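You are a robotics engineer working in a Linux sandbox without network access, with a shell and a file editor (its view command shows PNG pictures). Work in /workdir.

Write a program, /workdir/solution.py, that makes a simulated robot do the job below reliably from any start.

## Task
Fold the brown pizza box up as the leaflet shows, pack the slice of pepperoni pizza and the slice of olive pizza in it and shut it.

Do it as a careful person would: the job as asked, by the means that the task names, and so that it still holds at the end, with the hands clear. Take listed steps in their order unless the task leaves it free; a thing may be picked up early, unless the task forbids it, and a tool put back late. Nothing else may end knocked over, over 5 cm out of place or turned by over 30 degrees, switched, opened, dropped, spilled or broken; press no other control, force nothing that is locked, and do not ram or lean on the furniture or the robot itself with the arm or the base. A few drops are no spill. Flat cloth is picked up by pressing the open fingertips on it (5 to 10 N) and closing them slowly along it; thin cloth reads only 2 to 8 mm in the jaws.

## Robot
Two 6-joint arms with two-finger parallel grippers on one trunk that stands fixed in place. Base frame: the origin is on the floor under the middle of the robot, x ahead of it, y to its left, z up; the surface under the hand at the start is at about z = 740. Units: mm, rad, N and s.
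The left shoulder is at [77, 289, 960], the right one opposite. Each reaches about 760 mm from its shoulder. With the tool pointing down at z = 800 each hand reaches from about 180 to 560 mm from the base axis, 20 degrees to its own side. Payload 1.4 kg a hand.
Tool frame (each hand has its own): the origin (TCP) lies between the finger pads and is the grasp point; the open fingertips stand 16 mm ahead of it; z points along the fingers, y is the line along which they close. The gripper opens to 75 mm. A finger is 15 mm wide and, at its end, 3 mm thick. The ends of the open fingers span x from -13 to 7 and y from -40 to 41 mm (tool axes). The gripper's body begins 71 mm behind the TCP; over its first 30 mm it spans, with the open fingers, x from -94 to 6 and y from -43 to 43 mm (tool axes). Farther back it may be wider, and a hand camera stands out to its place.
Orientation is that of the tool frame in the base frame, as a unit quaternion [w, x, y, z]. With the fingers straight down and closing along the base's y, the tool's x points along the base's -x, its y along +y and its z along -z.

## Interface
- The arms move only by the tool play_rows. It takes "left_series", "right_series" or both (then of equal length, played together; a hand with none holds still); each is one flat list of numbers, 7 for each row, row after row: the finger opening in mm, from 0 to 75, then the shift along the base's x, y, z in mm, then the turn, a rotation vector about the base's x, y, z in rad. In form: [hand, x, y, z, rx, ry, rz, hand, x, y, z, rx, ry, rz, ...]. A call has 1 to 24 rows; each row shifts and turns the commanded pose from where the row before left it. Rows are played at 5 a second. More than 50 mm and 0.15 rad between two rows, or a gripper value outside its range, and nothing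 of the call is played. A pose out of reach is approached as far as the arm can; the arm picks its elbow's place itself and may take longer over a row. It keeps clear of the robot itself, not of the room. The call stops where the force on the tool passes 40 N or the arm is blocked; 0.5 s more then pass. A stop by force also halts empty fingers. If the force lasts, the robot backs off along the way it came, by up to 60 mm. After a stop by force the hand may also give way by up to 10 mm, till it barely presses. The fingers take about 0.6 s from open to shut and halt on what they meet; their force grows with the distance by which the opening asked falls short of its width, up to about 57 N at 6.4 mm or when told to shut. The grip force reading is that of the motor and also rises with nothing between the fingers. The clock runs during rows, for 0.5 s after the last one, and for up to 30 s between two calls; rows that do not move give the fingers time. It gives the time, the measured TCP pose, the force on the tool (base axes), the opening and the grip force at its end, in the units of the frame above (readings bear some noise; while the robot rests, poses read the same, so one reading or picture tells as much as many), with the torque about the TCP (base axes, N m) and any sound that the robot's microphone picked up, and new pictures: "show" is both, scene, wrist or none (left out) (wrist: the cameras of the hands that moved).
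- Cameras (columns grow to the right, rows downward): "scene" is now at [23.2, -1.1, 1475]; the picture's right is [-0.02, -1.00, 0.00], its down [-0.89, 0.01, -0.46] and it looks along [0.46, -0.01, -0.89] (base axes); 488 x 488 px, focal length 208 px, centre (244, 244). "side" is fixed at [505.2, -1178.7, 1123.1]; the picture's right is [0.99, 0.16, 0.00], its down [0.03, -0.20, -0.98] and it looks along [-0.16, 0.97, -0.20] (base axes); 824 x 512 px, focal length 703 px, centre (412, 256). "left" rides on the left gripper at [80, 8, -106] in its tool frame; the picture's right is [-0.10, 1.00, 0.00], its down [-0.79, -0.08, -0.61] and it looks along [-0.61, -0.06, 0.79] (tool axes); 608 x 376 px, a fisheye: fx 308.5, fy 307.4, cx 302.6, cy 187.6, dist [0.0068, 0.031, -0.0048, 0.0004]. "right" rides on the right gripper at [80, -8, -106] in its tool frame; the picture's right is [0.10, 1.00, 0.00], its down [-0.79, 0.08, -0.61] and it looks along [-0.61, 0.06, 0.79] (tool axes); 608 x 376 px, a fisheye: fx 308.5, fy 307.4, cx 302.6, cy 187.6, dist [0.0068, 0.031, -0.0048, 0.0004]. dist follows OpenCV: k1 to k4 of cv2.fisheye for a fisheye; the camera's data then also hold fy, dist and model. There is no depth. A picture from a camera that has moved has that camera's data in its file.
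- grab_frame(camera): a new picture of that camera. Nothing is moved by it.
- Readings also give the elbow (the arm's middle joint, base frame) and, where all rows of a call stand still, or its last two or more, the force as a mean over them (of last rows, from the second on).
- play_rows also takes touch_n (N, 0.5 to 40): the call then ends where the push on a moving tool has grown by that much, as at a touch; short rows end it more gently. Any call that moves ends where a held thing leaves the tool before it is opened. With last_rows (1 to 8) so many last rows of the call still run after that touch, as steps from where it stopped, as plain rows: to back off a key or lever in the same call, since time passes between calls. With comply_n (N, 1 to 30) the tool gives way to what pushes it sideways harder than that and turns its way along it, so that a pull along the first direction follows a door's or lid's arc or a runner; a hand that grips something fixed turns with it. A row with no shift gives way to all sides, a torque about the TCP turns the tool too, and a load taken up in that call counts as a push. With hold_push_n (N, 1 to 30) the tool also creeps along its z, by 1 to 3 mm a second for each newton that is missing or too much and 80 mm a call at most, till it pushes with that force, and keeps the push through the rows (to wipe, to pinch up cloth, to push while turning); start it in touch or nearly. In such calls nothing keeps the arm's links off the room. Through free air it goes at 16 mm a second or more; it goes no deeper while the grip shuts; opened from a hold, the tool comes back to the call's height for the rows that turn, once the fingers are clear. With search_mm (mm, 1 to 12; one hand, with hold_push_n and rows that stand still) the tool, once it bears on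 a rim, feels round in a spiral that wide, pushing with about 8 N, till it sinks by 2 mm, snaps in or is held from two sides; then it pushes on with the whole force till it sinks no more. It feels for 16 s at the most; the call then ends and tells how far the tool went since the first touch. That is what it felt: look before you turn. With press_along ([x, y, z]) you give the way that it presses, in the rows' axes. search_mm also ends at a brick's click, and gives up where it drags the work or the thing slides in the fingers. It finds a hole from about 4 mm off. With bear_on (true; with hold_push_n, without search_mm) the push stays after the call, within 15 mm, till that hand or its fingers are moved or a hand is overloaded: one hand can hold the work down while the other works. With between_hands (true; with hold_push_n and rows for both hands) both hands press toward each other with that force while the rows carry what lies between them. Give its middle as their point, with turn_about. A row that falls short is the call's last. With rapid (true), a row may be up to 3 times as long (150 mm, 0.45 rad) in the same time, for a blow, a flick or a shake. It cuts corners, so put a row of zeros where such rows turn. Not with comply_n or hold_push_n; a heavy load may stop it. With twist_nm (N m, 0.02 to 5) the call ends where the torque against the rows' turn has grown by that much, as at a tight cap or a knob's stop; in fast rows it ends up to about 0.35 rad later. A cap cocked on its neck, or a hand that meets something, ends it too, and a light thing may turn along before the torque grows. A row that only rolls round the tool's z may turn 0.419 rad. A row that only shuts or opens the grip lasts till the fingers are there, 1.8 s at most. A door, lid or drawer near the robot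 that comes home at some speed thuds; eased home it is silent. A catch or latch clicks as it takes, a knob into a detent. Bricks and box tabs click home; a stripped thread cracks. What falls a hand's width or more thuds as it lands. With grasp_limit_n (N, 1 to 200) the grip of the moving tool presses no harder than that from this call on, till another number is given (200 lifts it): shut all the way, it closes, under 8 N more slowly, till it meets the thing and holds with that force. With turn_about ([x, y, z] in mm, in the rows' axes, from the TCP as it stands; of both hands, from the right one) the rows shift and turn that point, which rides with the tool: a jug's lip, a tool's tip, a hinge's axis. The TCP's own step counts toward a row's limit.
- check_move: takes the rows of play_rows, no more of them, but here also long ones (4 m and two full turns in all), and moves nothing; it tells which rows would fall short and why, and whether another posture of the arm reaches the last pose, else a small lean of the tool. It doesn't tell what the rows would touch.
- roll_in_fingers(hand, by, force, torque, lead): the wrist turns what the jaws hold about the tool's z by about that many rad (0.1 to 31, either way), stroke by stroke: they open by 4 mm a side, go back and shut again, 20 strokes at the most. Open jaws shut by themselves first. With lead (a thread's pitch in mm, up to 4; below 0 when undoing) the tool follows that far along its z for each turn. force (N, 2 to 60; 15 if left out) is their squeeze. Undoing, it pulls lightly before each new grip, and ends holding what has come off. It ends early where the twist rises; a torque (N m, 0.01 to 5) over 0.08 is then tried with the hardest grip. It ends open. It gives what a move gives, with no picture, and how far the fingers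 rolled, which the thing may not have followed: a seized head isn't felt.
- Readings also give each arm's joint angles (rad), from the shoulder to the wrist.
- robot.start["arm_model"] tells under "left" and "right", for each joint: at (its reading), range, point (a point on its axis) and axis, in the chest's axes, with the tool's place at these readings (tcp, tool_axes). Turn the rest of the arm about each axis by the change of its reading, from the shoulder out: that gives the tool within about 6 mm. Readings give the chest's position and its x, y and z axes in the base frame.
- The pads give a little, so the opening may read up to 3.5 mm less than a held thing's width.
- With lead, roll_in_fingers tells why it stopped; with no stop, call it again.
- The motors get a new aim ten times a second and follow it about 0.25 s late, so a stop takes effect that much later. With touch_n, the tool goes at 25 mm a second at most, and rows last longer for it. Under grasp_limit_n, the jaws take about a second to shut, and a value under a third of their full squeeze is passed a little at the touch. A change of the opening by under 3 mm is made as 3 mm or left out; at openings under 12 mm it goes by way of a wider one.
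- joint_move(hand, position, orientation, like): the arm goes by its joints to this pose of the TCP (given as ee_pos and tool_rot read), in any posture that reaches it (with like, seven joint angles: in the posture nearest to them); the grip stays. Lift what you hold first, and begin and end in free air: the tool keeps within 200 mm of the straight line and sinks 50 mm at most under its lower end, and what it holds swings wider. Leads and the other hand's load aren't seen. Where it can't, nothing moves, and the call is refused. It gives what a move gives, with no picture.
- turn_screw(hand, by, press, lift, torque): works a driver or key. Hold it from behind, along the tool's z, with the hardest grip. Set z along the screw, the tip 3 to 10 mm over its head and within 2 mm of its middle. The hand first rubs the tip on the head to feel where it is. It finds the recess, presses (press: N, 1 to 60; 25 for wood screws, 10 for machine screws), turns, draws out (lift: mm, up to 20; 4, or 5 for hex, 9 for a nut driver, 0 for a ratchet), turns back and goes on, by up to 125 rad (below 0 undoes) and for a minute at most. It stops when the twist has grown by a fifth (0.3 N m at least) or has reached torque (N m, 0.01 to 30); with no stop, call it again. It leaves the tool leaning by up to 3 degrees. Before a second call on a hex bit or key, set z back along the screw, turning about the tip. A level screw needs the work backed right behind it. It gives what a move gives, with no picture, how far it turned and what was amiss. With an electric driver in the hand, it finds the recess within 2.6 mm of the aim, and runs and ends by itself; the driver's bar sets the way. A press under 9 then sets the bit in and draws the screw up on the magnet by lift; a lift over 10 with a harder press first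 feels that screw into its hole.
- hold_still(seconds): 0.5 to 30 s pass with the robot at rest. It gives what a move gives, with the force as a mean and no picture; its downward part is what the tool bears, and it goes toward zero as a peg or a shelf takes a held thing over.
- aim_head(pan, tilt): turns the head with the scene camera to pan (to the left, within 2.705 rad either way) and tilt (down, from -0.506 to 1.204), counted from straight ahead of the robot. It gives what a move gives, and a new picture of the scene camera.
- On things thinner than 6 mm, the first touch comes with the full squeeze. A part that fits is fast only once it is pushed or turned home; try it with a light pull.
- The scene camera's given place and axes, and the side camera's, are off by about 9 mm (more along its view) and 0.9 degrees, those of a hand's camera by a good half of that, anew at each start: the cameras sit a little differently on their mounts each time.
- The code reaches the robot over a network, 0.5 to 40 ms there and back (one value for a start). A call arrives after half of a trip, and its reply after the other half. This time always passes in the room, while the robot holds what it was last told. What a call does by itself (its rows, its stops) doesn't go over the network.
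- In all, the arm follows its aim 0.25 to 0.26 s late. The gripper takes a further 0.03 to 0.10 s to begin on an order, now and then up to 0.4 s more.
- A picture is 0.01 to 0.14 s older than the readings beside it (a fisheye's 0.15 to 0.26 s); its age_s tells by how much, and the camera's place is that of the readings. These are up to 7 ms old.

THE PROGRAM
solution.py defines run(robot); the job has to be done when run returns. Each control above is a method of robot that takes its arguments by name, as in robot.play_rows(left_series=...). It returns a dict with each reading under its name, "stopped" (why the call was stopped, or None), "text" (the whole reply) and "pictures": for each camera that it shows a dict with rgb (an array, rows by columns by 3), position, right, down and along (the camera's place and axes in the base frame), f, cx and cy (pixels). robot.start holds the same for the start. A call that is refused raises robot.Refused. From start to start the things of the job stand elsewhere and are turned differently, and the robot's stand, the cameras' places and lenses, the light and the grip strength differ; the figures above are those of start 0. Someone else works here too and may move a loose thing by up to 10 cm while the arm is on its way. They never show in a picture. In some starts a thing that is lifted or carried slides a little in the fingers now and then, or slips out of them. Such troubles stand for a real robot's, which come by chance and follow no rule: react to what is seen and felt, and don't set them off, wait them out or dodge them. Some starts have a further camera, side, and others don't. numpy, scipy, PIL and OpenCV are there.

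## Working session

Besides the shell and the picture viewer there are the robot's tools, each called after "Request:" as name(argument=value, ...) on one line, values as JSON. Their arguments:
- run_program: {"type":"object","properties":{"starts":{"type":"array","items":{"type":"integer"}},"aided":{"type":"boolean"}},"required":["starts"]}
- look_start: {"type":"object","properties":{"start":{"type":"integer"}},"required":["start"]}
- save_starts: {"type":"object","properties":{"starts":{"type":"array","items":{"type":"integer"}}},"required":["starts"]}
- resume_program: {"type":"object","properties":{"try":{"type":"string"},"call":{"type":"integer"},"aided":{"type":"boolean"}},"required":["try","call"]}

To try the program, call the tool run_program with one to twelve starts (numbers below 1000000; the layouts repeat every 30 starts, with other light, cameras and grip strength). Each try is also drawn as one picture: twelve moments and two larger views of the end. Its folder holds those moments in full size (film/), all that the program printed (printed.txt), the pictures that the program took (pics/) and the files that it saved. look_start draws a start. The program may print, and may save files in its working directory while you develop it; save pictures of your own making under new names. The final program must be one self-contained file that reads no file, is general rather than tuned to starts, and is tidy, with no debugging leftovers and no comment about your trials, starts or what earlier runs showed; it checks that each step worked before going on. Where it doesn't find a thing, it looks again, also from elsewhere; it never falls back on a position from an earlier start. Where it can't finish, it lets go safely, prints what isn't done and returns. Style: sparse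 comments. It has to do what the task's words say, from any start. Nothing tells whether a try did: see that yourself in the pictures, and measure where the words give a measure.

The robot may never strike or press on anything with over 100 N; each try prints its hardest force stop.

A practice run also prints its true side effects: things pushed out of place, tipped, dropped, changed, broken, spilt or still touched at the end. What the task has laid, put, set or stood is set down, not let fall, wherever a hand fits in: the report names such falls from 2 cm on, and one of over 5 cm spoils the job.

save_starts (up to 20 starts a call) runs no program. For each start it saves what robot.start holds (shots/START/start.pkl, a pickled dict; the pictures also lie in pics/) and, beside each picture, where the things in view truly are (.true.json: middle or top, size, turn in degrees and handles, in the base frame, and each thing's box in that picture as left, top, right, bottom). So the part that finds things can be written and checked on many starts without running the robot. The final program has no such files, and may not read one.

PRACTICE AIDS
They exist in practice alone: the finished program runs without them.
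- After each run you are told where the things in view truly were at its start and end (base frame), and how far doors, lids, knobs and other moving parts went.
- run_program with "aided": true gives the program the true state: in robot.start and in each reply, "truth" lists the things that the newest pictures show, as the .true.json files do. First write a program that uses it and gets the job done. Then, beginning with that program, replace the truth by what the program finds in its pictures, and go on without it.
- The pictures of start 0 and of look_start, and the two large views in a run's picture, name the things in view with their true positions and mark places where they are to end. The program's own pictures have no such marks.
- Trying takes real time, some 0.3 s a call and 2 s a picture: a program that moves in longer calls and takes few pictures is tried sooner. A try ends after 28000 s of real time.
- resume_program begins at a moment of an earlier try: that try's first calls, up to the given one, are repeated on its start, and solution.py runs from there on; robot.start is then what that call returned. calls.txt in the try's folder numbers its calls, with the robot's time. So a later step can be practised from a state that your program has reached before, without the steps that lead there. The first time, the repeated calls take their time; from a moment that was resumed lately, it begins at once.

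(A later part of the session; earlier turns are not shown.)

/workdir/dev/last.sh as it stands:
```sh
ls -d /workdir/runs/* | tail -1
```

```bash
cd /workdir && ls . src dev exp
```

```text
.:
dev
exp
pics
runs
shots
solution.py
src
start0

dev:
__pycache__
all0.png
all1.png
an1.py
an2.py
an3.py
an4.py
an5.py
an6.py
cams.py
dbg25.png
dbg26.png
dry.py
geo.py
harness.py
kin.py
last.sh
lay.py
log.sh
m.png
mk.sh
mont.py
o.png
ortho.py
ortho2.py
pnp25.pkl
pnp26.pkl
probe.pkl
t1.py
t2.py
t3.py
t4.py
vis0.py

exp:
e1.py
e10.py
e11.py
e12.py
e13.py
e14.py
e15.py
e16.py
e17.py
e18.py
e19.py
e2.py
e20.py
e21.py
e22.py
e23.py
e24.py
e25.py
e26.py
e27.py
e28.py
e29.py
e3.py
e4.py
e5.py
e6.py
e7.py
e8.py
e9.py
f1.py
f2.py
f3.py
f4.py
f5.py
f6.py
p1.py
qc.py

src:
a_geo.py
b_arm.py
c_track.py
d_rig.py
```

```bash
cd /workdir && cat exp/f6.py exp/e29.py exp/f5.py dev/log.sh dev/mk.sh
```

```text
def pinch_side(rig,L,s,y=45,N=8):
    o,B=sync(rig,'',(L.side,));A=B@attitude(-90,(0,15));p=o+B@vec(86.5*s,y,8)
    goto(rig,L,p+Z*60+B[:,0]*6*s,A,45,815);rig.settle(L,2);L.line(p+B[:,0]*2*s,step=10);rig.settle(L)
    L.line(p,opening=0,rows=5);L.wait(3);rig.play(grasp_limit_n=8);L.line(p-Z*4,push=(0,0,-N),rows=3);L.wait(2);rig.play(grasp_limit_n=30);fst(rig,L,'pinch')
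def unpinch(rig,L):
    L.line(push=(0,0,0),rows=2);L.line(opening=35,rows=3);p,A=L.pose(L.q_plan);L.line(p+Z*65,step=15);rig.play()
def tipat(f,t,i,rho):
    d=lambda a:vec(0,-np.cos(rad(a)),np.sin(rad(a)))
    return vec(0,-91.5,0)+48.2*d(f)+6.8*d(f+t)+rho*d(f+t+i)-1.4*d(f+t+i+90),d(f+t+i+90)
def front_up(rig,L,R,x=0,pitch=15):
    p0,A0=L.pose(L.q_plan);L.line(p0+Z*24,push=(0,0,.5),step=6);rig.settle(L);o,B=sync(rig,'lifted',('left','right'));W=lambda p:o+B@(p+X*x)
    print(rig.robot.truth['brown pizza box inner wall'])
    A=lambda l:B@attitude(0,(0,-l))@turn(Y,-rad(pitch))
    goto(rig,R,W(vec(0,-215,40)),A(36),0);R.line(W(vec(0,-204,8)),step=8);rig.settle(R,1);R.line(W(vec(0,-200,5)),step=5);rig.settle(R,1);fst(rig,R);truth(rig,'',('right',))
    R.line(W(vec(0,-188,6)),step=4,push=B@vec(0,1,0));R.wait(1);rig.play();fst(rig,R,'under')
    L.line(p0,push=B@vec(0,-1,-20),rows=8);R.line(W(vec(0,-186,14)),push=B@vec(0,2.5,2),rows=8);rig.play();fst(rig,R,'down');o,B=sync(rig,'',('right',))
    for f in range(10,91,5):
        p,n=tipat(f,8,7,44.5);a=max(f+15,63);p=p-11*vec(0,-np.cos(rad(a)),np.sin(rad(a)))
        R.line(W(p-Y*2.5),A(np.interp(f,[10,60],[36,30])),push=B@(n*2.3+Y*np.interp(f,[10,50],[2,0])))
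        if f%20==10: R.wait(1);rig.play();fst(rig,R,f)
    truth(rig,'up',('left','right'));save(rig,'up')
    for t in(15,25,35,45,55):
        p,n=tipat(90.5,t,12,32);L.line(push=B@vec(0,-3,-20));R.line(W(p-Y*2.5),push=B@n*np.interp(t,[15,55],[5,4.5]),rows=2);R.wait(1);rig.play();fst(rig,R,t)
        if ang(rig,'top')+ang(rig,'inner')>55: break
    truth(rig,'bent',('left','right'));save(rig,'bent')
def run(robot):
    rig=load(robot,'031_start22/ears',Rig);L,R=rig.left,rig.right
    pinch_side(rig,L,1);unpinch(rig,L);pinch_side(rig,L,-1);save(rig,'pinch')
    front_up(rig,L,R,-20)
def clamp(rig,L,h=-90,lean=25,again=False):
    o,B=sync(rig,'',('side',));A=B@attitude(h,(0,lean*np.sign(h)));heel=A@vec(-84,0,-63)
    def put(z,N,w,**k): L.line(o+B@vec(0,89.5,z)-heel,A,w,push=np.r_[-N*Z,cross(heel,-N*Z)],**k)
    if again: put(75,0,75)
    else: goto(rig,L,o+B@vec(0,89.5,75)-heel,A,75)
    rig.settle(L,1)
    for z,N,w in((58,0,75),(52,0,75),(50,4,75),(48,5,68),(46,6,61),(44,8,54),(44,20,54)):
        put(z,N,w,step=5,rows=3);L.wait(1);rig.play(grasp_limit_n=12);p,r=L.pose();fst(rig,L,(z,N,B.T@(p+r@vec(-84,0,-63)-o)))
    truth(rig,'',('right',))
def roll(rig,R,f0,pitch=15):
    o,B=sync(rig,'',('right',));W=lambda p:o+B@p;S={'F':0,'D':0}
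    def pose(f,rho,l,w):
        c=vec(0,np.cos(rad(l)),np.sin(rad(l)));d=lambda a:vec(0,-np.cos(rad(a)),np.sin(rad(a)))
        p=vec(0,-91.5,0)+55*d(f)-1.4*d(f+90)-(55-rho)*d(max(f,90-l))
        return W(p+c*w/2+Z*1.5),B@attitude(0,(0,-l))@turn(Y,-rad(pitch)),w
    def put(f,rho,l,w,sq=0,n=1,rows=2,tag=''):
        p,A,w=pose(f,rho,l,w);R.line(p,A,w-sq,push=np.r_[B@vec(0,S['F'],-S['D']),B@vec(-S['D']*w/2*(w<60),0,0)],rows=rows)
        if n: R.wait(1);rig.play(grasp_limit_n=25);fst(rig,R,f"{tag} {S['F']:.1f}")
    p,A,w=pose(f0,46,30,65);goto(rig,R,p+B@vec(0,-35,45),A,w);R.line(p-B[:,1]*10,step=10);rig.settle(R);put(f0,46,30,65,n=0)
    for f in range(30,91,10): S['F'],S['D']=4*np.sin(rad(f)),-2*np.cos(rad(f));put(f,46,30,65,n=f in(50,90),tag=f)
    put(90,46,30,38,tag='close');truth(rig,'',('right',));save(rig,'up')
    for b in range(90,181,15):
        l=np.interp(b,[100,170],[30,0]);r=np.interp(b,[90,170],[30,27]);y,z=1.4+r*np.sin(rad(b))-1.4*np.cos(rad(b)),55+r*np.cos(rad(b))+1.4*np.sin(rad(b))
        S['F']=np.interp(b,[90,180],[4,5.5]);S['D']=np.interp(b,[90,120,180],[1,3,2]);put(90,z-y*np.tan(rad(l)),l,max(y/np.cos(rad(l)),8.4),sq=6*(b==180),tag=b)
        if b in(120,180): truth(rig,'',('right',))
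    R.wait(4);rig.play();fst(rig,R,'end')
#!/bin/bash
cd /workdir; head -${1:-70} $(dev/last.sh)/log.txt | cut -c1-220
#!/bin/bash
cd /workdir; { for f in src/[a-y]_*.py dev/harness.py "$@"; do cat $f; echo; echo; done; } > solution.py; python3 -c "import solution"
```

Request:
resume_program(try="031_start22", call=246, aided=true)

```text
start 22: the program ran to its end; ended at 472 s after 54 calls; force stops 0; side effects: pizza box inner is still touched; pizza box left side is still touched; picture: runs/045_start22/film.png
truly, at the start (base frame, mm): brown pizza box middle [331.0, 124.0, 741.0], turned 3.0 degrees; slice of pepperoni pizza middle [505.0, -343.0, 761.0], turned -105.0 degrees; brown pizza box inside top [330.0, 125.0, 743.0], turned 3.0 degrees; slice of olive pizza middle [513.0, -236.0, 761.0], turned 77.0 degrees; brown pizza box front wall middle [336.0, 8.0, 741.0], turned to -0.0 degrees (shut 90.0, open 0.0); brown pizza box left side middle [220.0, 119.0, 741.0], turned to 0.0 degrees (shut 90.0, open 0.0); brown pizza box wall top middle [337.0, -19.0, 741.0], turned to -0.0 degrees (shut 90.0, open 0.0); brown pizza box left front ear middle [225.0, 1.0, 741.0], turned to -0.0 degrees (shut 90.0, open 0.0); brown pizza box right side middle [441.0, 129.0, 741.0], turned to 0.0 degrees (shut 90.0, open 0.0); wooden serving board middle [509.0, -290.0, 746.0], turned -5.0 degrees; brown pizza box inner wall middle [338.0, -46.0, 741.0], turned to 0.0 degrees (shut 90.0, open 0.0); brown pizza box back wall middle [325.0, 239.0, 741.0], turned to -0.0 degrees (shut 90.0, open 0.0); brown pizza box right front ear middle [446.0, 11.0, 741.0], turned to -0.0 degrees (shut 90.0, open 0.0); brown pizza box left back ear middle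 [215.0, 234.0, 741.0], turned to 0.0 degrees (shut 90.0, open 0.0); brown pizza box right back ear middle [436.0, 244.0, 741.0], turned to 0.0 degrees (shut 90.0, open 0.0); brown pizza box lid middle [320.0, 350.0, 741.0], turned to 0.0 degrees (shut 90.0, open 0.0)
truly, at the end (base frame, mm): brown pizza box middle [374.0, 132.0, 741.0], turned 1.0 degrees; slice of pepperoni pizza middle [505.0, -343.0, 761.0], turned -105.0 degrees; brown pizza box inside top [374.0, 133.0, 743.0], turned 1.0 degrees; slice of olive pizza middle [513.0, -236.0, 761.0], turned 77.0 degrees; brown pizza box inner wall middle [375.0, 67.0, 804.0], turned to 18.9 degrees (shut 90.0, open 0.0); brown pizza box wall top middle [376.0, 43.0, 792.0], turned to 45.0 degrees (shut 90.0, open 0.0); brown pizza box left back ear middle [313.0, 219.0, 766.0], turned to 89.0 degrees (shut 90.0, open 0.0); brown pizza box left side middle [288.0, 130.0, 766.0], turned to 89.4 degrees (shut 90.0, open 0.0); brown pizza box front wall middle [376.0, 40.0, 766.0], turned to 90.6 degrees (shut 90.0, open 0.0); brown pizza box left front ear middle [318.0, 43.0, 766.0], turned to 90.4 degrees (shut 90.0, open 0.0); brown pizza box right front ear middle [438.0, 48.0, 770.0], turned to 97.7 degrees (shut 90.0, open 0.0); brown pizza box back wall middle [373.0, 247.0, 741.0], turned to 0.0 degrees (shut 90.0, open 0.0); brown pizza box right side middle [465.0, 133.0, 765.0], turned to 80.2 degrees (shut 90.0, open 0.0); brown pizza box right back ear middle [437.0, 222.0, 770.0], turned to 86.8 degrees (shut 90.0, open 0.0); brown pizza box left lid wing middle [270.0, 360.0, 742.0], turned to 0.0 degrees (shut 90.0, open 0.0); brown pizza box lid middle [371.0, 358.0, 742.0], turned to -0.0 degrees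 (shut 90.0, open 0.0)
truly, parts that move: brown pizza box front wall turns from 90 (shut) to 0 (open) degrees: -0 at the start, -0 to 90.6 on the way, 90.6 at the end; brown pizza box left side turns from 90 (shut) to 0 (open) degrees: 0 at the start, 0 to 140.3 on the way, 89.4 at the end; brown pizza box wall top turns from 90 (shut) to 0 (open) degrees: -0 at the start, -0 to 45 on the way, 45 at the end; brown pizza box left front ear turns from 90 (shut) to 0 (open) degrees: -0 at the start, -11.5 to 154.5 on the way, 90.4 at the end; brown pizza box right side turns from 90 (shut) to 0 (open) degrees: 0 at the start, 0 to 146.8 on the way, 80.2 at the end; brown pizza box inner wall turns from 90 (shut) to 0 (open) degrees: 0 at the start, 0 to 18.9 on the way, 18.9 at the end; brown pizza box back wall turns from 90 (shut) to 0 (open) degrees: -0 at the start, -0.4 to 0.1 on the way, 0 at the end; brown pizza box right front ear turns from 90 (shut) to 0 (open) degrees: -0 at the start, -27.9 to 151.6 on the way, 97.7 at the end
```

```bash
cd /workdir && dev/log.sh; cat src/a_geo.py src/b_arm.py src/d_rig.py
```

```text
T 247 410s : box [377.0, 129.0, 742.0] -1.0 t0 lid? flap? s+=74 fe+=78 be+=87 w+? s-=72 fe-=80 be-=89
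   pinch [-1.1 -2.7  2.3] w 2.4 F [  0.5  -0.5 -12.9] [0.0, -0.0, 0.0, 91.2, 71.7, 77.9, 80.3] [379.0, 127.0, 741.0] 0
T 257 426s : box [376.0, 127.0, 742.0] -1.0 t0 inner? flap? s+=82 fe+=78 be+=87 s-=72 fe-=80 be-=89 w-?
   pinch [-0.9 -0.6  4.4] w 2.4 F [  0.5  -1.  -16.9] [-0.0, -0.0, 0.0, 82.2, 88.6, 77.9, 80.3] [379.0, 127.0, 741.0] 0
SAVED pinch call 267
T 272 444s lifted: box [376.0, 127.0, 753.0] 0.0 t6 flap? s+=82 fe+=78 be+=87 w+? s-=84 fe-=80 be-=89
{'name': 'brown pizza box inner wall', 'centre': [377.0, -43.0, 752.0], 'handles': [[377.0, -59.0, 752.0]], 'moves': 'turns', 'axis': [-1.0, 0.0, 0.1], 'pivot': [377.0, -20.0, 752.0], 'now': 0.0, 'shut_open': [90.0, 0.0]
    [-2.5 -1.8 -1.6] w 0.0 F [-0.2 -0.9 -0.3] [0.3, -0.0, 0.0, 82.2, 83.6, 77.9, 80.3] [377.0, 127.0, 753.0] 6
T 281 454s : box [377.0, 127.0, 753.0] 0.0 t6 flap? s+=82 fe+=78 be+=87 w+? s-=84 fe-=80 be-=89
   under [ 0.3 -1.7  0.8] w 0.0 F [ 1.4  4.8 -5. ] [1.2, -0.0, 0.0, 82.2, 83.2, 77.8, 80.3] [377.0, 129.0, 752.0] 6
   down [-0.5  1.5  3.1] w 0.0 F [0.4 2.9 0.2] [8.4, 4.4, 3.7, 82.2, 89.5, 77.8, 80.3] [374.0, 132.0, 741.0] 0
T 284 458s : box [374.0, 132.0, 741.0] 1.0 t0 front=8 top=4 inner=4 flap? s+=82 fe+=78 be+=87 w+? s-=90 fe-=80 be-=89
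   10 [-1.8 -4.1  1.5] w 0.0 F [ 1.1  7.2 -4.2] [8.6, 6.0, 5.2, 82.2, 89.6, 77.8, 80.3] [374.0, 132.0, 741.0] 0
   30 [-0.8 -3.6  3.2] w 0.0 F [ 0.9  6.3 -4.2] [21.2, 14.2, 12.7, 82.2, 89.0, 77.8, 80.7] [374.0, 132.0, 741.0] 0
   50 [0.9 1.3 4.7] w 0.0 F [ 0.2  3.2 -2.9] [48.5, 12.0, 8.3, 80.9, 89.3, 79.2, 86.5] [374.0, 132.0, 741.0] 0
   70 [1.1 1.9 3.8] w 0.0 F [-0.1  3.2 -4. ] [68.5, 10.9, 7.3, 78.7, 89.3, 84.0, 88.1] [374.0, 132.0, 741.0] 0
   90 [0.6 2.2 2.9] w 0.0 F [ 0.   2.9 -4.1] [89.0, 9.7, 6.4, 78.5, 89.4, 89.4, 89.5] [374.0, 132.0, 741.0] 0
T 291 465s up: box [374.0, 132.0, 741.0] 1.0 t0 front=89 top=10 inner=6 flap? s+=78 fe+=89 be+=87 w+? s-=89 fe-=90 be-=89
SAVED up call 292
   15 [-1.3  2.1  2.6] w 0.0 F [ 0.8  5.4 -4.4] [90.6, 14.5, 9.8, 78.5, 89.4, 92.2, 90.1] [374.0, 132.0, 741.0] 0
   25 [-1.7  1.8  1.3] w 0.0 F [ 1.   5.1 -5.4] [90.6, 22.5, 12.7, 78.5, 89.4, 93.4, 90.4] [374.0, 132.0, 741.0] 0
   35 [-2.1  1.4  1.2] w 0.0 F [ 1.   4.6 -6.4] [90.6, 31.4, 12.9, 78.5, 89.4, 95.0, 90.4] [374.0, 132.0, 741.0] 0
   45 [-0.8  1.4  2.2] w 0.0 F [ 0.9  3.9 -6.7] [90.6, 40.7, 13.9, 79.1, 89.4, 96.8, 90.4] [374.0, 132.0, 741.0] 0
   55 [-1.5  0.2  2.7] w 0.0 F [ 1.1  3.9 -7.8] [90.6, 44.1, 18.9, 80.0, 89.4, 97.5, 90.4] [374.0, 132.0, 741.0] 0
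T 299 471s bent: box [374.0, 132.0, 741.0] 1.0 t0 front=91 top=44 inner=19 flap? s+=80 fe+=98 be+=87 w+? s-=89 fe-=90 be-=89
SAVED bent call 300
import re

import cv2
import numpy as np
from scipy.ndimage import gaussian_filter, map_coordinates
from scipy.optimize import least_squares
from scipy.spatial.transform import Rotation

TABLE = 740.0
CARD = 2.8
TIP = 16.0
JOINTS = [0, 1, 3, 4, 5, 6]
X, Y, Z = np.eye(3)
DOWN = np.diag([-1.0, 1.0, -1.0])
rad, deg, norm = np.radians, np.degrees, np.linalg.norm


class Failed(Exception):
    pass


def vec(*values):
    return np.array(values, float)


def unit(v):
    return v / (norm(v, axis=-1, keepdims=True) + 1e-12)


def cross(a, b):
    a, b = np.asarray(a), np.asarray(b)
    return a[..., [1, 2, 0]] * b[..., [2, 0, 1]] - a[..., [2, 0, 1]] * b[..., [1, 2, 0]]


def dot(a, b):
    return (a * b).sum(-1)


def turn(axis, angle):
    x, y, z = axis
    k = np.array([[0, -z, y], [z, 0, -x], [-y, x, 0.0]])
    return np.eye(3) + np.sin(angle) * k + (1 - np.cos(angle)) * k @ k


def rot_exp(v):
    angle = norm(v)
    return turn(v / angle, angle) if angle > 1e-12 else np.eye(3)


def rot_log(r):
    v = vec(r[2, 1] - r[1, 2], r[0, 2] - r[2, 0], r[1, 0] - r[0, 1]) / 2
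    s, c = norm(v), (np.trace(r) - 1) / 2
    if c < -0.99:
        return Rotation.from_matrix(r).as_rotvec()
    return v if s < 1e-9 else v * np.arctan2(s, c) / s


def wrap(angle):
    return (angle + np.pi) % (2 * np.pi) - np.pi


def slope(radial, angle):
    return radial * np.sin(angle)[..., None] + Z * np.cos(angle)[..., None]


class Chain:
    """Nominal kinematics of one arm for stacks of poses; the end frame is at the fingertips."""

    UPPER, FORE, CRANK, WRIST = 264.0, 252.2, 0.2402, vec(-44.1, 0, -182.3)
    # Balls that cover the hand: place in the tool frame, radius, and the finger they ride on.
    HAND = np.array([[x, side * y, z, radius, side * rides] for x, y, z, radius, rides in [
        (0, 1, -6, 7, 1), (-14, 6, -45, 20, 1), (1, 53, -76, 12, 0), (-89, 53, -76, 12, 0),
        (-44, 38, -85, 26, 0), (-70, 0, -85, 26, 0), (-18, 0, -85, 26, 0), (-44, 0, -130, 30, 0),
        (45, 0, -135, 10, 0), (87, 0, -139, 20, 0), (-44, 0, -182, 36, 0)]
        for side in ((1, -1) if y else (1,))], float)
    RADII = np.r_[HAND[:, 3], 37, 52, 45, 45, 45, 45]

    def __init__(self, start, side):
        model = start["arm_model"][side]
        points = np.array(model["point"]) + start["chest position"]
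        self.low, self.high = np.array(model["range"])[JOINTS].T
        self.sign, self.foot = 1 if side == "left" else -1, vec(*points[0, :2], points[1, 2])

    def frames(self, q):
        swing, lift, bend, nod, tilt, roll = np.moveaxis(q, -1, 0)
        radial = np.stack([np.cos(swing), -self.sign * np.sin(swing), 0 * swing], -1)
        across, pitch = cross(Z, radial), lift + bend + nod
        shoulder = self.foot + 20 * radial
        elbow = shoulder + self.UPPER * slope(radial, lift)
        knuckle = elbow + self.FORE * slope(radial, lift + bend - self.CRANK)
        way, out = slope(radial, pitch), slope(radial, pitch - np.pi / 2)
        z = way * np.sin(tilt)[..., None] - self.sign * across * np.cos(tilt)[..., None]
        x = self.sign * cross(z, out) * np.sin(roll)[..., None] - out * np.cos(roll)[..., None]
        r, wrist, zero = np.stack([x, cross(z, x), z], -1), knuckle + 74 * way, 0 * z
        points = np.stack([self.foot + zero, shoulder, elbow, knuckle, wrist, wrist], -2)
        axes = np.stack([zero - self.sign * Z, across, across, across,
                         self.sign * out, -self.sign * z], -2)
        return wrist - r @ self.WRIST, r, points, axes

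    def pose(self, q):
        return self.frames(q)[:2]

    def torques(self, q, push):
        p, _, points, axes = self.frames(q)
        return dot(axes, cross(p[..., None, :] - points, push[..., None, :3]) + push[..., None, 3:])

    def balls(self, q, opening):
        p, r, points, axes = self.frames(q)
        hand = self.HAND[:, :3] + np.multiply.outer(opening, self.HAND[:, 4:] * Y / 2)
        elbow, knuckle, wrist = (points[..., i, :] for i in (2, 3, 4))
        arm = [wrist + 64 * self.sign * axes[..., 4, :]]
        arm += [knuckle + (elbow - knuckle) * t for t in np.linspace(0, 1, 5)]
        return np.concatenate([p[..., None, :] + hand @ r.swapaxes(-1, -2), np.stack(arm, -2)], -2)

    def solve(self, p, r):
        """Joint angles, and the reach (mm) that is left."""
        wrist = p + r @ self.WRIST
        radial, z = unit((wrist - self.foot) * vec(1, 1, 0)), r[..., 2]
        pitch = np.arctan2(dot(z, radial), z[..., 2]) % (2 * np.pi)
        out = slope(radial, pitch - np.pi / 2)
        span = wrist - 74 * slope(radial, pitch) - self.foot - 20 * radial
        length, upper, fore = norm(span, axis=-1), self.UPPER, self.FORE
        bend = np.arccos(np.clip((length ** 2 - upper ** 2 - fore ** 2) / (2 * upper * fore), -1, 0.97))
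        lift = (np.arctan2(dot(span, radial), span[..., 2])
                - np.arctan2(fore * np.sin(bend), upper + fore * np.cos(bend)))
        bend = bend + self.CRANK
        q = [-self.sign * np.arctan2(radial[..., 1], radial[..., 0]), lift, bend,
             pitch - lift - bend, np.arccos(np.clip(self.sign * dot(z, cross(radial, Z)), -1, 1)),
             self.sign * np.arctan2(dot(r[..., 0], cross(z, out)), -dot(r[..., 0], out))]
        return np.stack(q, -1), upper + fore - length


class View:
    """One picture with its lens and its camera's pose."""

    def __init__(self, picture, name):
        self.name, self.rgb = name, np.asarray(picture["rgb"])
        self.p = vec(*picture["position"])
        axes = np.array([picture["right"], picture["down"], picture["along"]], float)
        self.r = Rotation.from_matrix(axes.T).as_matrix()
        self.given = self.p, self.r
        self.focal = vec(picture["f"], picture.get("fy", picture["f"]))
        self.centre = vec(picture["cx"], picture["cy"]) - 0.5
        self.fisheye = picture.get("model") == "fisheye"
        self.dist = np.r_[np.ravel(picture.get("dist", [])), np.zeros(5)]

    def bend(self, angle):
        return angle * np.polyval([*self.dist[3::-1], 1], angle * angle)

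    def pixel(self, points):
        c = (points - self.p) @ self.r
        if self.fisheye:
            radius = np.hypot(c[..., 0], c[..., 1]) + 1e-9
            flat = c[..., :2] * (self.bend(np.arctan2(radius, c[..., 2])) / radius)[..., None]
        else:
            flat = c[..., :2] / np.maximum(c[..., 2:], 1e-3)
        return flat * self.focal + self.centre

    def ray(self, pixels):
        flat = (np.asarray(pixels, float) - self.centre) / self.focal
        radius = norm(flat, axis=-1, keepdims=True) + 1e-9
        angles = np.linspace(0, 1.6, 400)
        angle = np.interp(radius, self.bend(angles), angles) if self.fisheye else np.arctan(radius)
        return np.concatenate([flat / radius * np.sin(angle), np.cos(angle)], -1) @ self.r.T

    def ground(self, pixels, height):
        ray = self.ray(pixels)
        return self.p + ray * (height - self.p[2]) / np.minimum(ray[..., 2:], -1e-3)

    def inside(self, pixels, border=3):
        rows, cols = self.rgb.shape[:2]
        return ((pixels >= border) & (pixels <= vec(cols, rows) - 1 - border)).all(-1)

    def colours(self, points):
        u = self.pixel(points).astype("f4")
        return cv2.remap(self.rgb, u[..., 0], u[..., 1], cv2.INTER_LINEAR), self.inside(u)


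def mirrored(half):
    return half + [(-x, y) for x, y in half[::-1]]


def cut_panels():
    """name: parent, a point on the crease, the way out from it, outline (flat, anticlockwise)."""
    panels = {
        "base": (None, (0, 0), (0, 0), mirrored([(86.5, -91.5), (86.5, 91.5)])),
        "front": ("base", (0, -91.5), (0, -1), mirrored([(88, -139.7), (88, -91.5)])),
        "top": ("front", (0, -139.7), (0, -1), mirrored([(84, -146.5), (84, -139.7)])),
        "inner": ("top", (0, -146.5), (0, -1), mirrored(
            [(30, -191), (32, -193.7), (64, -193.7), (65.5, -191), (81.7, -191), (84, -146.5)])),
        "back": ("base", (0, 91.5), (0, 1), mirrored([(86.3, 91.5), (86.3, 139.7)])),
        "lid": ("back", (0, 139.7), (0, 1), mirrored([(82, 139.7), (82, 312.8)])),
        "flap": ("lid", (0, 312.8), (0, 1), mirrored([(78, 312.8), (66, 353.5)])),
    }
    paired = {
        "side": ("base", (86.5, 0), (1, 0),
                 [(86.5, -88.3), (134.7, -88.3), (134.7, 88.3), (86.5, 88.3)]),
        "front ear": ("side", (111, -88.3), (0, -1),
                      [(90, -146.5), (124, -146.5), (133, -129), (133, -88.3), (90, -88.3)]),
        "back ear": ("side", (111, 88.3), (0, 1),
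                     [(89.7, 88.3), (132.7, 88.3), (132.7, 124.5), (123.5, 144), (89.7, 144)]),
        "wing": ("lid", (82, 226), (1, 0),
                 [(82, 146.5), (90, 148.3), (100, 154), (107, 162.5), (113, 172), (122, 191),
                  (122, 290.5), (82, 306.4)]),
    }
    for sign in (1, -1):
        for name, (parent, point, out, outline) in paired.items():
            panels[name, sign] = (
                (parent, sign) if parent in paired else parent,
                (sign * point[0], point[1]), (sign * out[0], out[1]),
                [(sign * x, y) for x, y in outline[::sign]])
    return {name: (parent, vec(*point, 0), vec(*out, 0), np.c_[outline, np.zeros(len(outline))])
            for name, (parent, point, out, outline) in panels.items()}


PANELS = cut_panels()
HINGES = list(PANELS)[1:]


def panel_frames(place, angles):
    frames = {"base": (vec(place[0], place[1], TABLE + CARD / 2), turn(Z, place[2]))}
    for name, angle in zip(HINGES, angles):
        parent, point, out, _ = PANELS[name]
        p, r = frames[parent]
        own = r @ turn(cross(out, Z), angle)
        frames[name] = p + r @ point - own @ point, own
    return frames
LINK_MASS = vec(1.47, 0.98, 0.47, 0.40, 0.75)
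STIFFNESS = vec(80, 80, 80, 10, 10, 10) * 1e3
JOINT_MARGIN = vec(0.1, 0.1, 0.1, 0.08, 0.1, 0.06)
HOME = vec(0.4, 0.7, 1.5, 0.9, 1.57, 0.0)


class Arm:
    """One arm: its error model, its planned rows, and the pose that it was last told."""

    # Joint offsets, joint gains, backlash, shift of the base, shift and turn of the camera.
    MEAN = np.r_[np.zeros(12), vec(-3, -1, 0, -1, 0, -1.5) / 1e3, np.zeros(9)]
    SPREAD = np.r_[vec(20, 25, 25, 45, 45, 50) / 1e3, np.full(6, 0.01), np.full(6, 0.0012),
                   2, 2, 4, np.full(3, 6.0), np.full(3, 0.009)]

    def __init__(self, start, side):
        self.side, self.sign = side, 1 if side == "left" else -1
        self.chain = Chain(start, side)
        self.errors = self.MEAN.copy()
        self.read(start)
        self.told = self.chain.pose(self.q)
        self.q_told, self.q_plan = self.q.copy(), self.q.copy()
        self.drift, self.trail, self.rows = np.zeros(6), np.zeros((2, 6)), []
        self.opening, self.push = 75.0, np.zeros(6)
        view = View(start["pictures"][side], side)
        w, x, y, z = start[side + "_tool_rot"]
        r = Rotation.from_quat([x, y, z, w]).as_matrix()
        self.mount = r.T @ (view.p - start[side + "_ee_pos"]) - TIP * Z, r.T @ view.r

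    def read(self, reply):
        self.q = np.array(reply[self.side + "_joint angles"])[JOINTS]
        self.width = reply[self.side + "_width"]
        self.force = vec(*reply.get(self.side + "_mean force", reply[self.side + "_force"]))

    def true_joints(self, q, errors):
        return q + errors[:6] + errors[6:12] * (q - HOME) + errors[12:18] * self.drift

    def pose(self, q=None, errors=None):
        errors = self.errors if errors is None else errors
        p, r = self.chain.pose(self.true_joints(self.q if q is None else q, errors))
        return p + errors[18:21], r

    def balls(self, q, opening=None):
        opening = self.opening if opening is None else opening
        return self.chain.balls(self.true_joints(q, self.errors), opening) + self.errors[18:21]

    def camera(self, q=None, errors=None):
        errors = self.errors if errors is None else errors
        p, r = self.pose(q, errors)
        return p + r @ (self.mount[0] + errors[21:24]), r @ rot_exp(errors[24:]) @ self.mount[1]

    def solve(self, p, r):
        """Joint readings for stacked true poses, and the room (rad) to the nearest limit."""
        e, chain = self.errors, self.chain
        q, spare = chain.solve(p - e[18:21], r)
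        q = (q - self.true_joints(np.zeros(6), e)) / (1 + e[6:12])
        room = np.minimum(q - chain.low, chain.high - q) - JOINT_MARGIN
        return q, np.minimum(room.min(-1), (spare - 6) / 100)

    def dead_band(self, q):
        """How far each joint trails its aim through friction."""
        p, r, points, axes = self.chain.frames(q)
        centres = np.vstack([(points[1:4] + points[2:5]) / 2, points[5], p + r @ vec(-35, 0, -100)])
        load = abs(LINK_MASS @ cross(centres - points[1], 9.81e-3 * Z) @ axes[1])
        return vec(5, 3 + 2.1 * load, 15, 13, 10, 9) / 1e3

    def lead(self, q):
        band = self.dead_band(q) + np.where(self.drift > 0, *self.trail)
        return self.drift * band + self.chain.torques(q, self.push) / STIFFNESS

    def last_aim(self):
        return self.rows[-1][0] if self.rows else self.q_told

    def add_aim(self, aim):
        aim = np.clip(aim, self.chain.low + 0.03, self.chain.high - 0.03)
        last = self.last_aim()
        (p0, r0), (p1, r1) = self.chain.pose(last), self.chain.pose(aim)
        count = int(max(norm(p1 - p0) / 45, norm(rot_log(r1 @ r0.T)) / 0.135)) + 1
        self.rows += [(last + (aim - last) * (i + 1) / count, self.opening) for i in range(count)]

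    def add(self, q):
        self.drift = np.clip(self.drift + (q - self.q_plan) / 0.002, -1, 1)
        self.q_plan = q
        self.add_aim(q + self.lead(q))

    def line(self, p=None, r=None, opening=None, push=None, step=30.0, rows=1):
        """Plan a straight move of the fingertips; push is the force to press with at its end."""
        p0, r0 = self.pose(self.q_plan)
        p, r = p0 if p is None else p, r0 if r is None else r
        spin = rot_log(r @ r0.T)
        pushes = self.push, self.push if push is None else np.r_[push, 0, 0, 0][:6]
        openings = self.opening, self.opening if opening is None else opening
        count = int(max(rows, np.ceil(norm(p - p0) / step), np.ceil(norm(spin) / 0.11)))
        for t in np.arange(1, count + 1) / count:
            self.push = pushes[0] + (pushes[1] - pushes[0]) * t
            self.opening = openings[0] + (openings[1] - openings[0]) * t
            q, room = self.solve(p0 + (p - p0) * t, rot_exp(spin * t) @ r0)
            if room < -0.25:
                raise Failed(f"a pose is out of the {self.side} arm's reach")
            self.add(q)

    def wait(self, rows):
        self.rows += [(self.last_aim(), self.opening)] * rows

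    def trim(self):
        """Learn from what the joints still lack, and plan a row that takes it up."""
        error = self.q_plan - self.q
        self.trail += np.array([self.drift > 0.9, self.drift < -0.9]) * error * self.drift
        self.trail = np.clip(self.trail, -0.4 * self.dead_band(self.q), 0.6 * self.dead_band(self.q))
        self.drift = np.where(np.abs(error) > 0.003, np.sign(error), self.drift)
        self.add_aim(self.q_plan + self.lead(self.q_plan))

    def series(self, count):
        self.wait(max(0, count - len(self.rows)))
        values = []
        for self.q_told, opening in self.rows[:count]:
            p, r = self.chain.pose(self.q_told)
            shift = p - TIP * r[:, 2] - self.told[0] + TIP * self.told[1][:, 2]
            values += [np.clip(opening, 0, 75), *shift, *rot_log(r @ self.told[1].T)]
            self.told = p, r
        del self.rows[:count]
        return [float(v) for v in values]

    def resume(self, rows):
        """Go on with these rows from where a stop has left the arm."""
        self.rows, self.q_told, self.told = [], self.q.copy(), self.chain.pose(self.q)
        self.add_aim(rows[0][0])
        self.rows = [(aim, rows[0][1]) for aim, _ in self.rows] + rows[1:]

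    def forget_plan(self):
        self.rows, self.push, self.drift = [], np.zeros(6), np.zeros(6)
        self.q_told, self.q_plan = self.q.copy(), self.q.copy()
        self.told = self.chain.pose(self.q)
def attitude(heading, lean=(0, 0)):
    """The tool pointing down, turned by heading; lean (degrees) is the way the wrist goes over."""
    return rot_exp(rad(cross(Z, vec(*lean[:2], 0)))) @ turn(Z, rad(heading)) @ DOWN


def block(p, r, low, high):
    low, high = vec(*low), vec(*high)
    return p + r @ (low + high) / 2, r, (high - low) / 2


def gap(balls, radii, blocks):
    """The least distance between each stack of balls and some blocks."""
    least = np.full(balls.shape[:-2], 1e3)
    for centre, r, half in blocks:
        d = np.abs((balls - centre) @ r) - half
        far = norm(np.maximum(d, 0), axis=-1) + np.minimum(d.max(-1), 0) - radii
        least = np.minimum(least, far.min(-1))
    return least


def gap_between(a, b):
    square = dot(a, a)[..., None] + dot(b, b)[..., None, :] - 2 * a @ b.swapaxes(-1, -2)
    return (np.sqrt(np.abs(square)) - Chain.RADII[:, None] - Chain.RADII).min((-1, -2))


def card_blocks(frames):
    return [block(p, r, PANELS[name][3].min(0) - 1.4 * Z, PANELS[name][3].max(0) + 1.4 * Z)
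            for name, (p, r) in frames.items()]


TRUNK = [block(np.zeros(3), np.eye(3), (-165, -435, 793), (165, 435, 860)),
         block(np.zeros(3), np.eye(3), (-100, -350, 860), (105, 350, 1500))]
TOP = block(np.zeros(3), np.eye(3), (0, -1e3, 0), (1e3, 1e3, TABLE))


class Rig:
    """Both arms and the cameras."""

    def __init__(self, robot):
        self.robot = robot
        self.left, self.right = Arm(robot.start, "left"), Arm(robot.start, "right")
        self.arms = {"left": self.left, "right": self.right}
        self.box = Tracker(self.arms)
        self.things = {}
        self.random = np.random.default_rng(1)

    def other(self, arm):
        return self.right if arm is self.left else self.left

    def room(self, arm, q):
        """How much more than the usual distance the arm keeps from everything."""
        other, true = self.other(arm), arm.balls(q)
        told = arm.chain.balls(q, arm.opening)
        return np.min([
            gap(told[..., :-3, :], Chain.RADII[:-3], TRUNK) - 22,
            gap_between(told, other.chain.balls(other.last_aim(), other.opening)) - 35,
            gap_between(true, other.balls(other.q_plan)) - 25,
            gap(true, Chain.RADII, [TOP, *self.things.values(), *card_blocks(self.box.frames())]) - 30],
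            axis=0)

    def route(self, arm, goal):
        """Plan a clear way to some joint angles."""
        start, share = arm.q_plan, np.linspace(0, 1, 16)[:, None]
        ends = np.minimum(self.room(arm, np.array([start, goal])) - 3, 0)
        allowed = np.r_[ends[0] * (1 - share[:, 0]), ends[1] * share[:, 0]]
        for spread in (0.1, 0.25, 0.5, 0.8):
            stray = self.random.normal(0, spread, (120, 6)) * self.random.random((120, 1)) ** 0.5
            stray[0] = 0
            via = np.clip((start + goal) / 2 + stray, arm.chain.low + 0.25, arm.chain.high - 0.25)
            ways = np.concatenate([start + (via - start)[:, None] * share,
                                   via[:, None] + (goal - via)[:, None] * share], 1)
            clear = (self.room(arm, ways) >= allowed).all(1)
            if clear.any():
                best = via[np.where(clear, norm(stray, axis=1), np.inf).argmin()]
                for a, b in ((start, best), (best, goal)):
                    count = int(np.abs(b - a).max() / 0.1) + 1
                    for t in np.arange(1, count + 1) / count:
                        arm.add(a + (b - a) * t)
                return
        raise Failed(f"there is no clear way for the {arm.side} arm")

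    def travel(self, arm, p, r, opening=None):
        goal, room = arm.solve(p, r)
        if room < -0.25:
            raise Failed(f"a pose is out of the {arm.side} arm's reach")
        arm.push = np.zeros(6)
        arm.opening = arm.opening if opening is None else opening
        self.route(arm, goal)

    def play(self, **options):
        """Play the planned rows; False if they were cut short."""
        while any(arm.rows for arm in self.arms.values()):
            moving = {arm: list(arm.rows) for arm in self.arms.values() if arm.rows}
            count = min(24, max(len(rows) for rows in moving.values()))
            series = {arm.side + "_series": arm.series(count) for arm in moving}
            reply = self.robot.play_rows(**series, **options)
            for arm in self.arms.values():
                arm.read(reply)
            slip = re.search(r"row (\d+).*held thing left", reply["stopped"] or "")
            if slip:
                for arm, rows in moving.items():
                    arm.resume(rows[int(slip[1]) - 1:] or rows[-1:])
            elif reply["stopped"]:
                for arm in moving:
                    arm.forget_plan()
                return False
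        return True

    def settle(self, arm, within=1.5):
        self.play()
        for _ in range(3):
            if norm(arm.pose()[0] - arm.pose(arm.q_plan)[0]) < within:
                break
            arm.trim()
            arm.wait(1)
            self.play()

    def picture(self, camera):
        return self.box.aim(View(self.robot.grab_frame(camera=camera)["pictures"][camera], camera))
```

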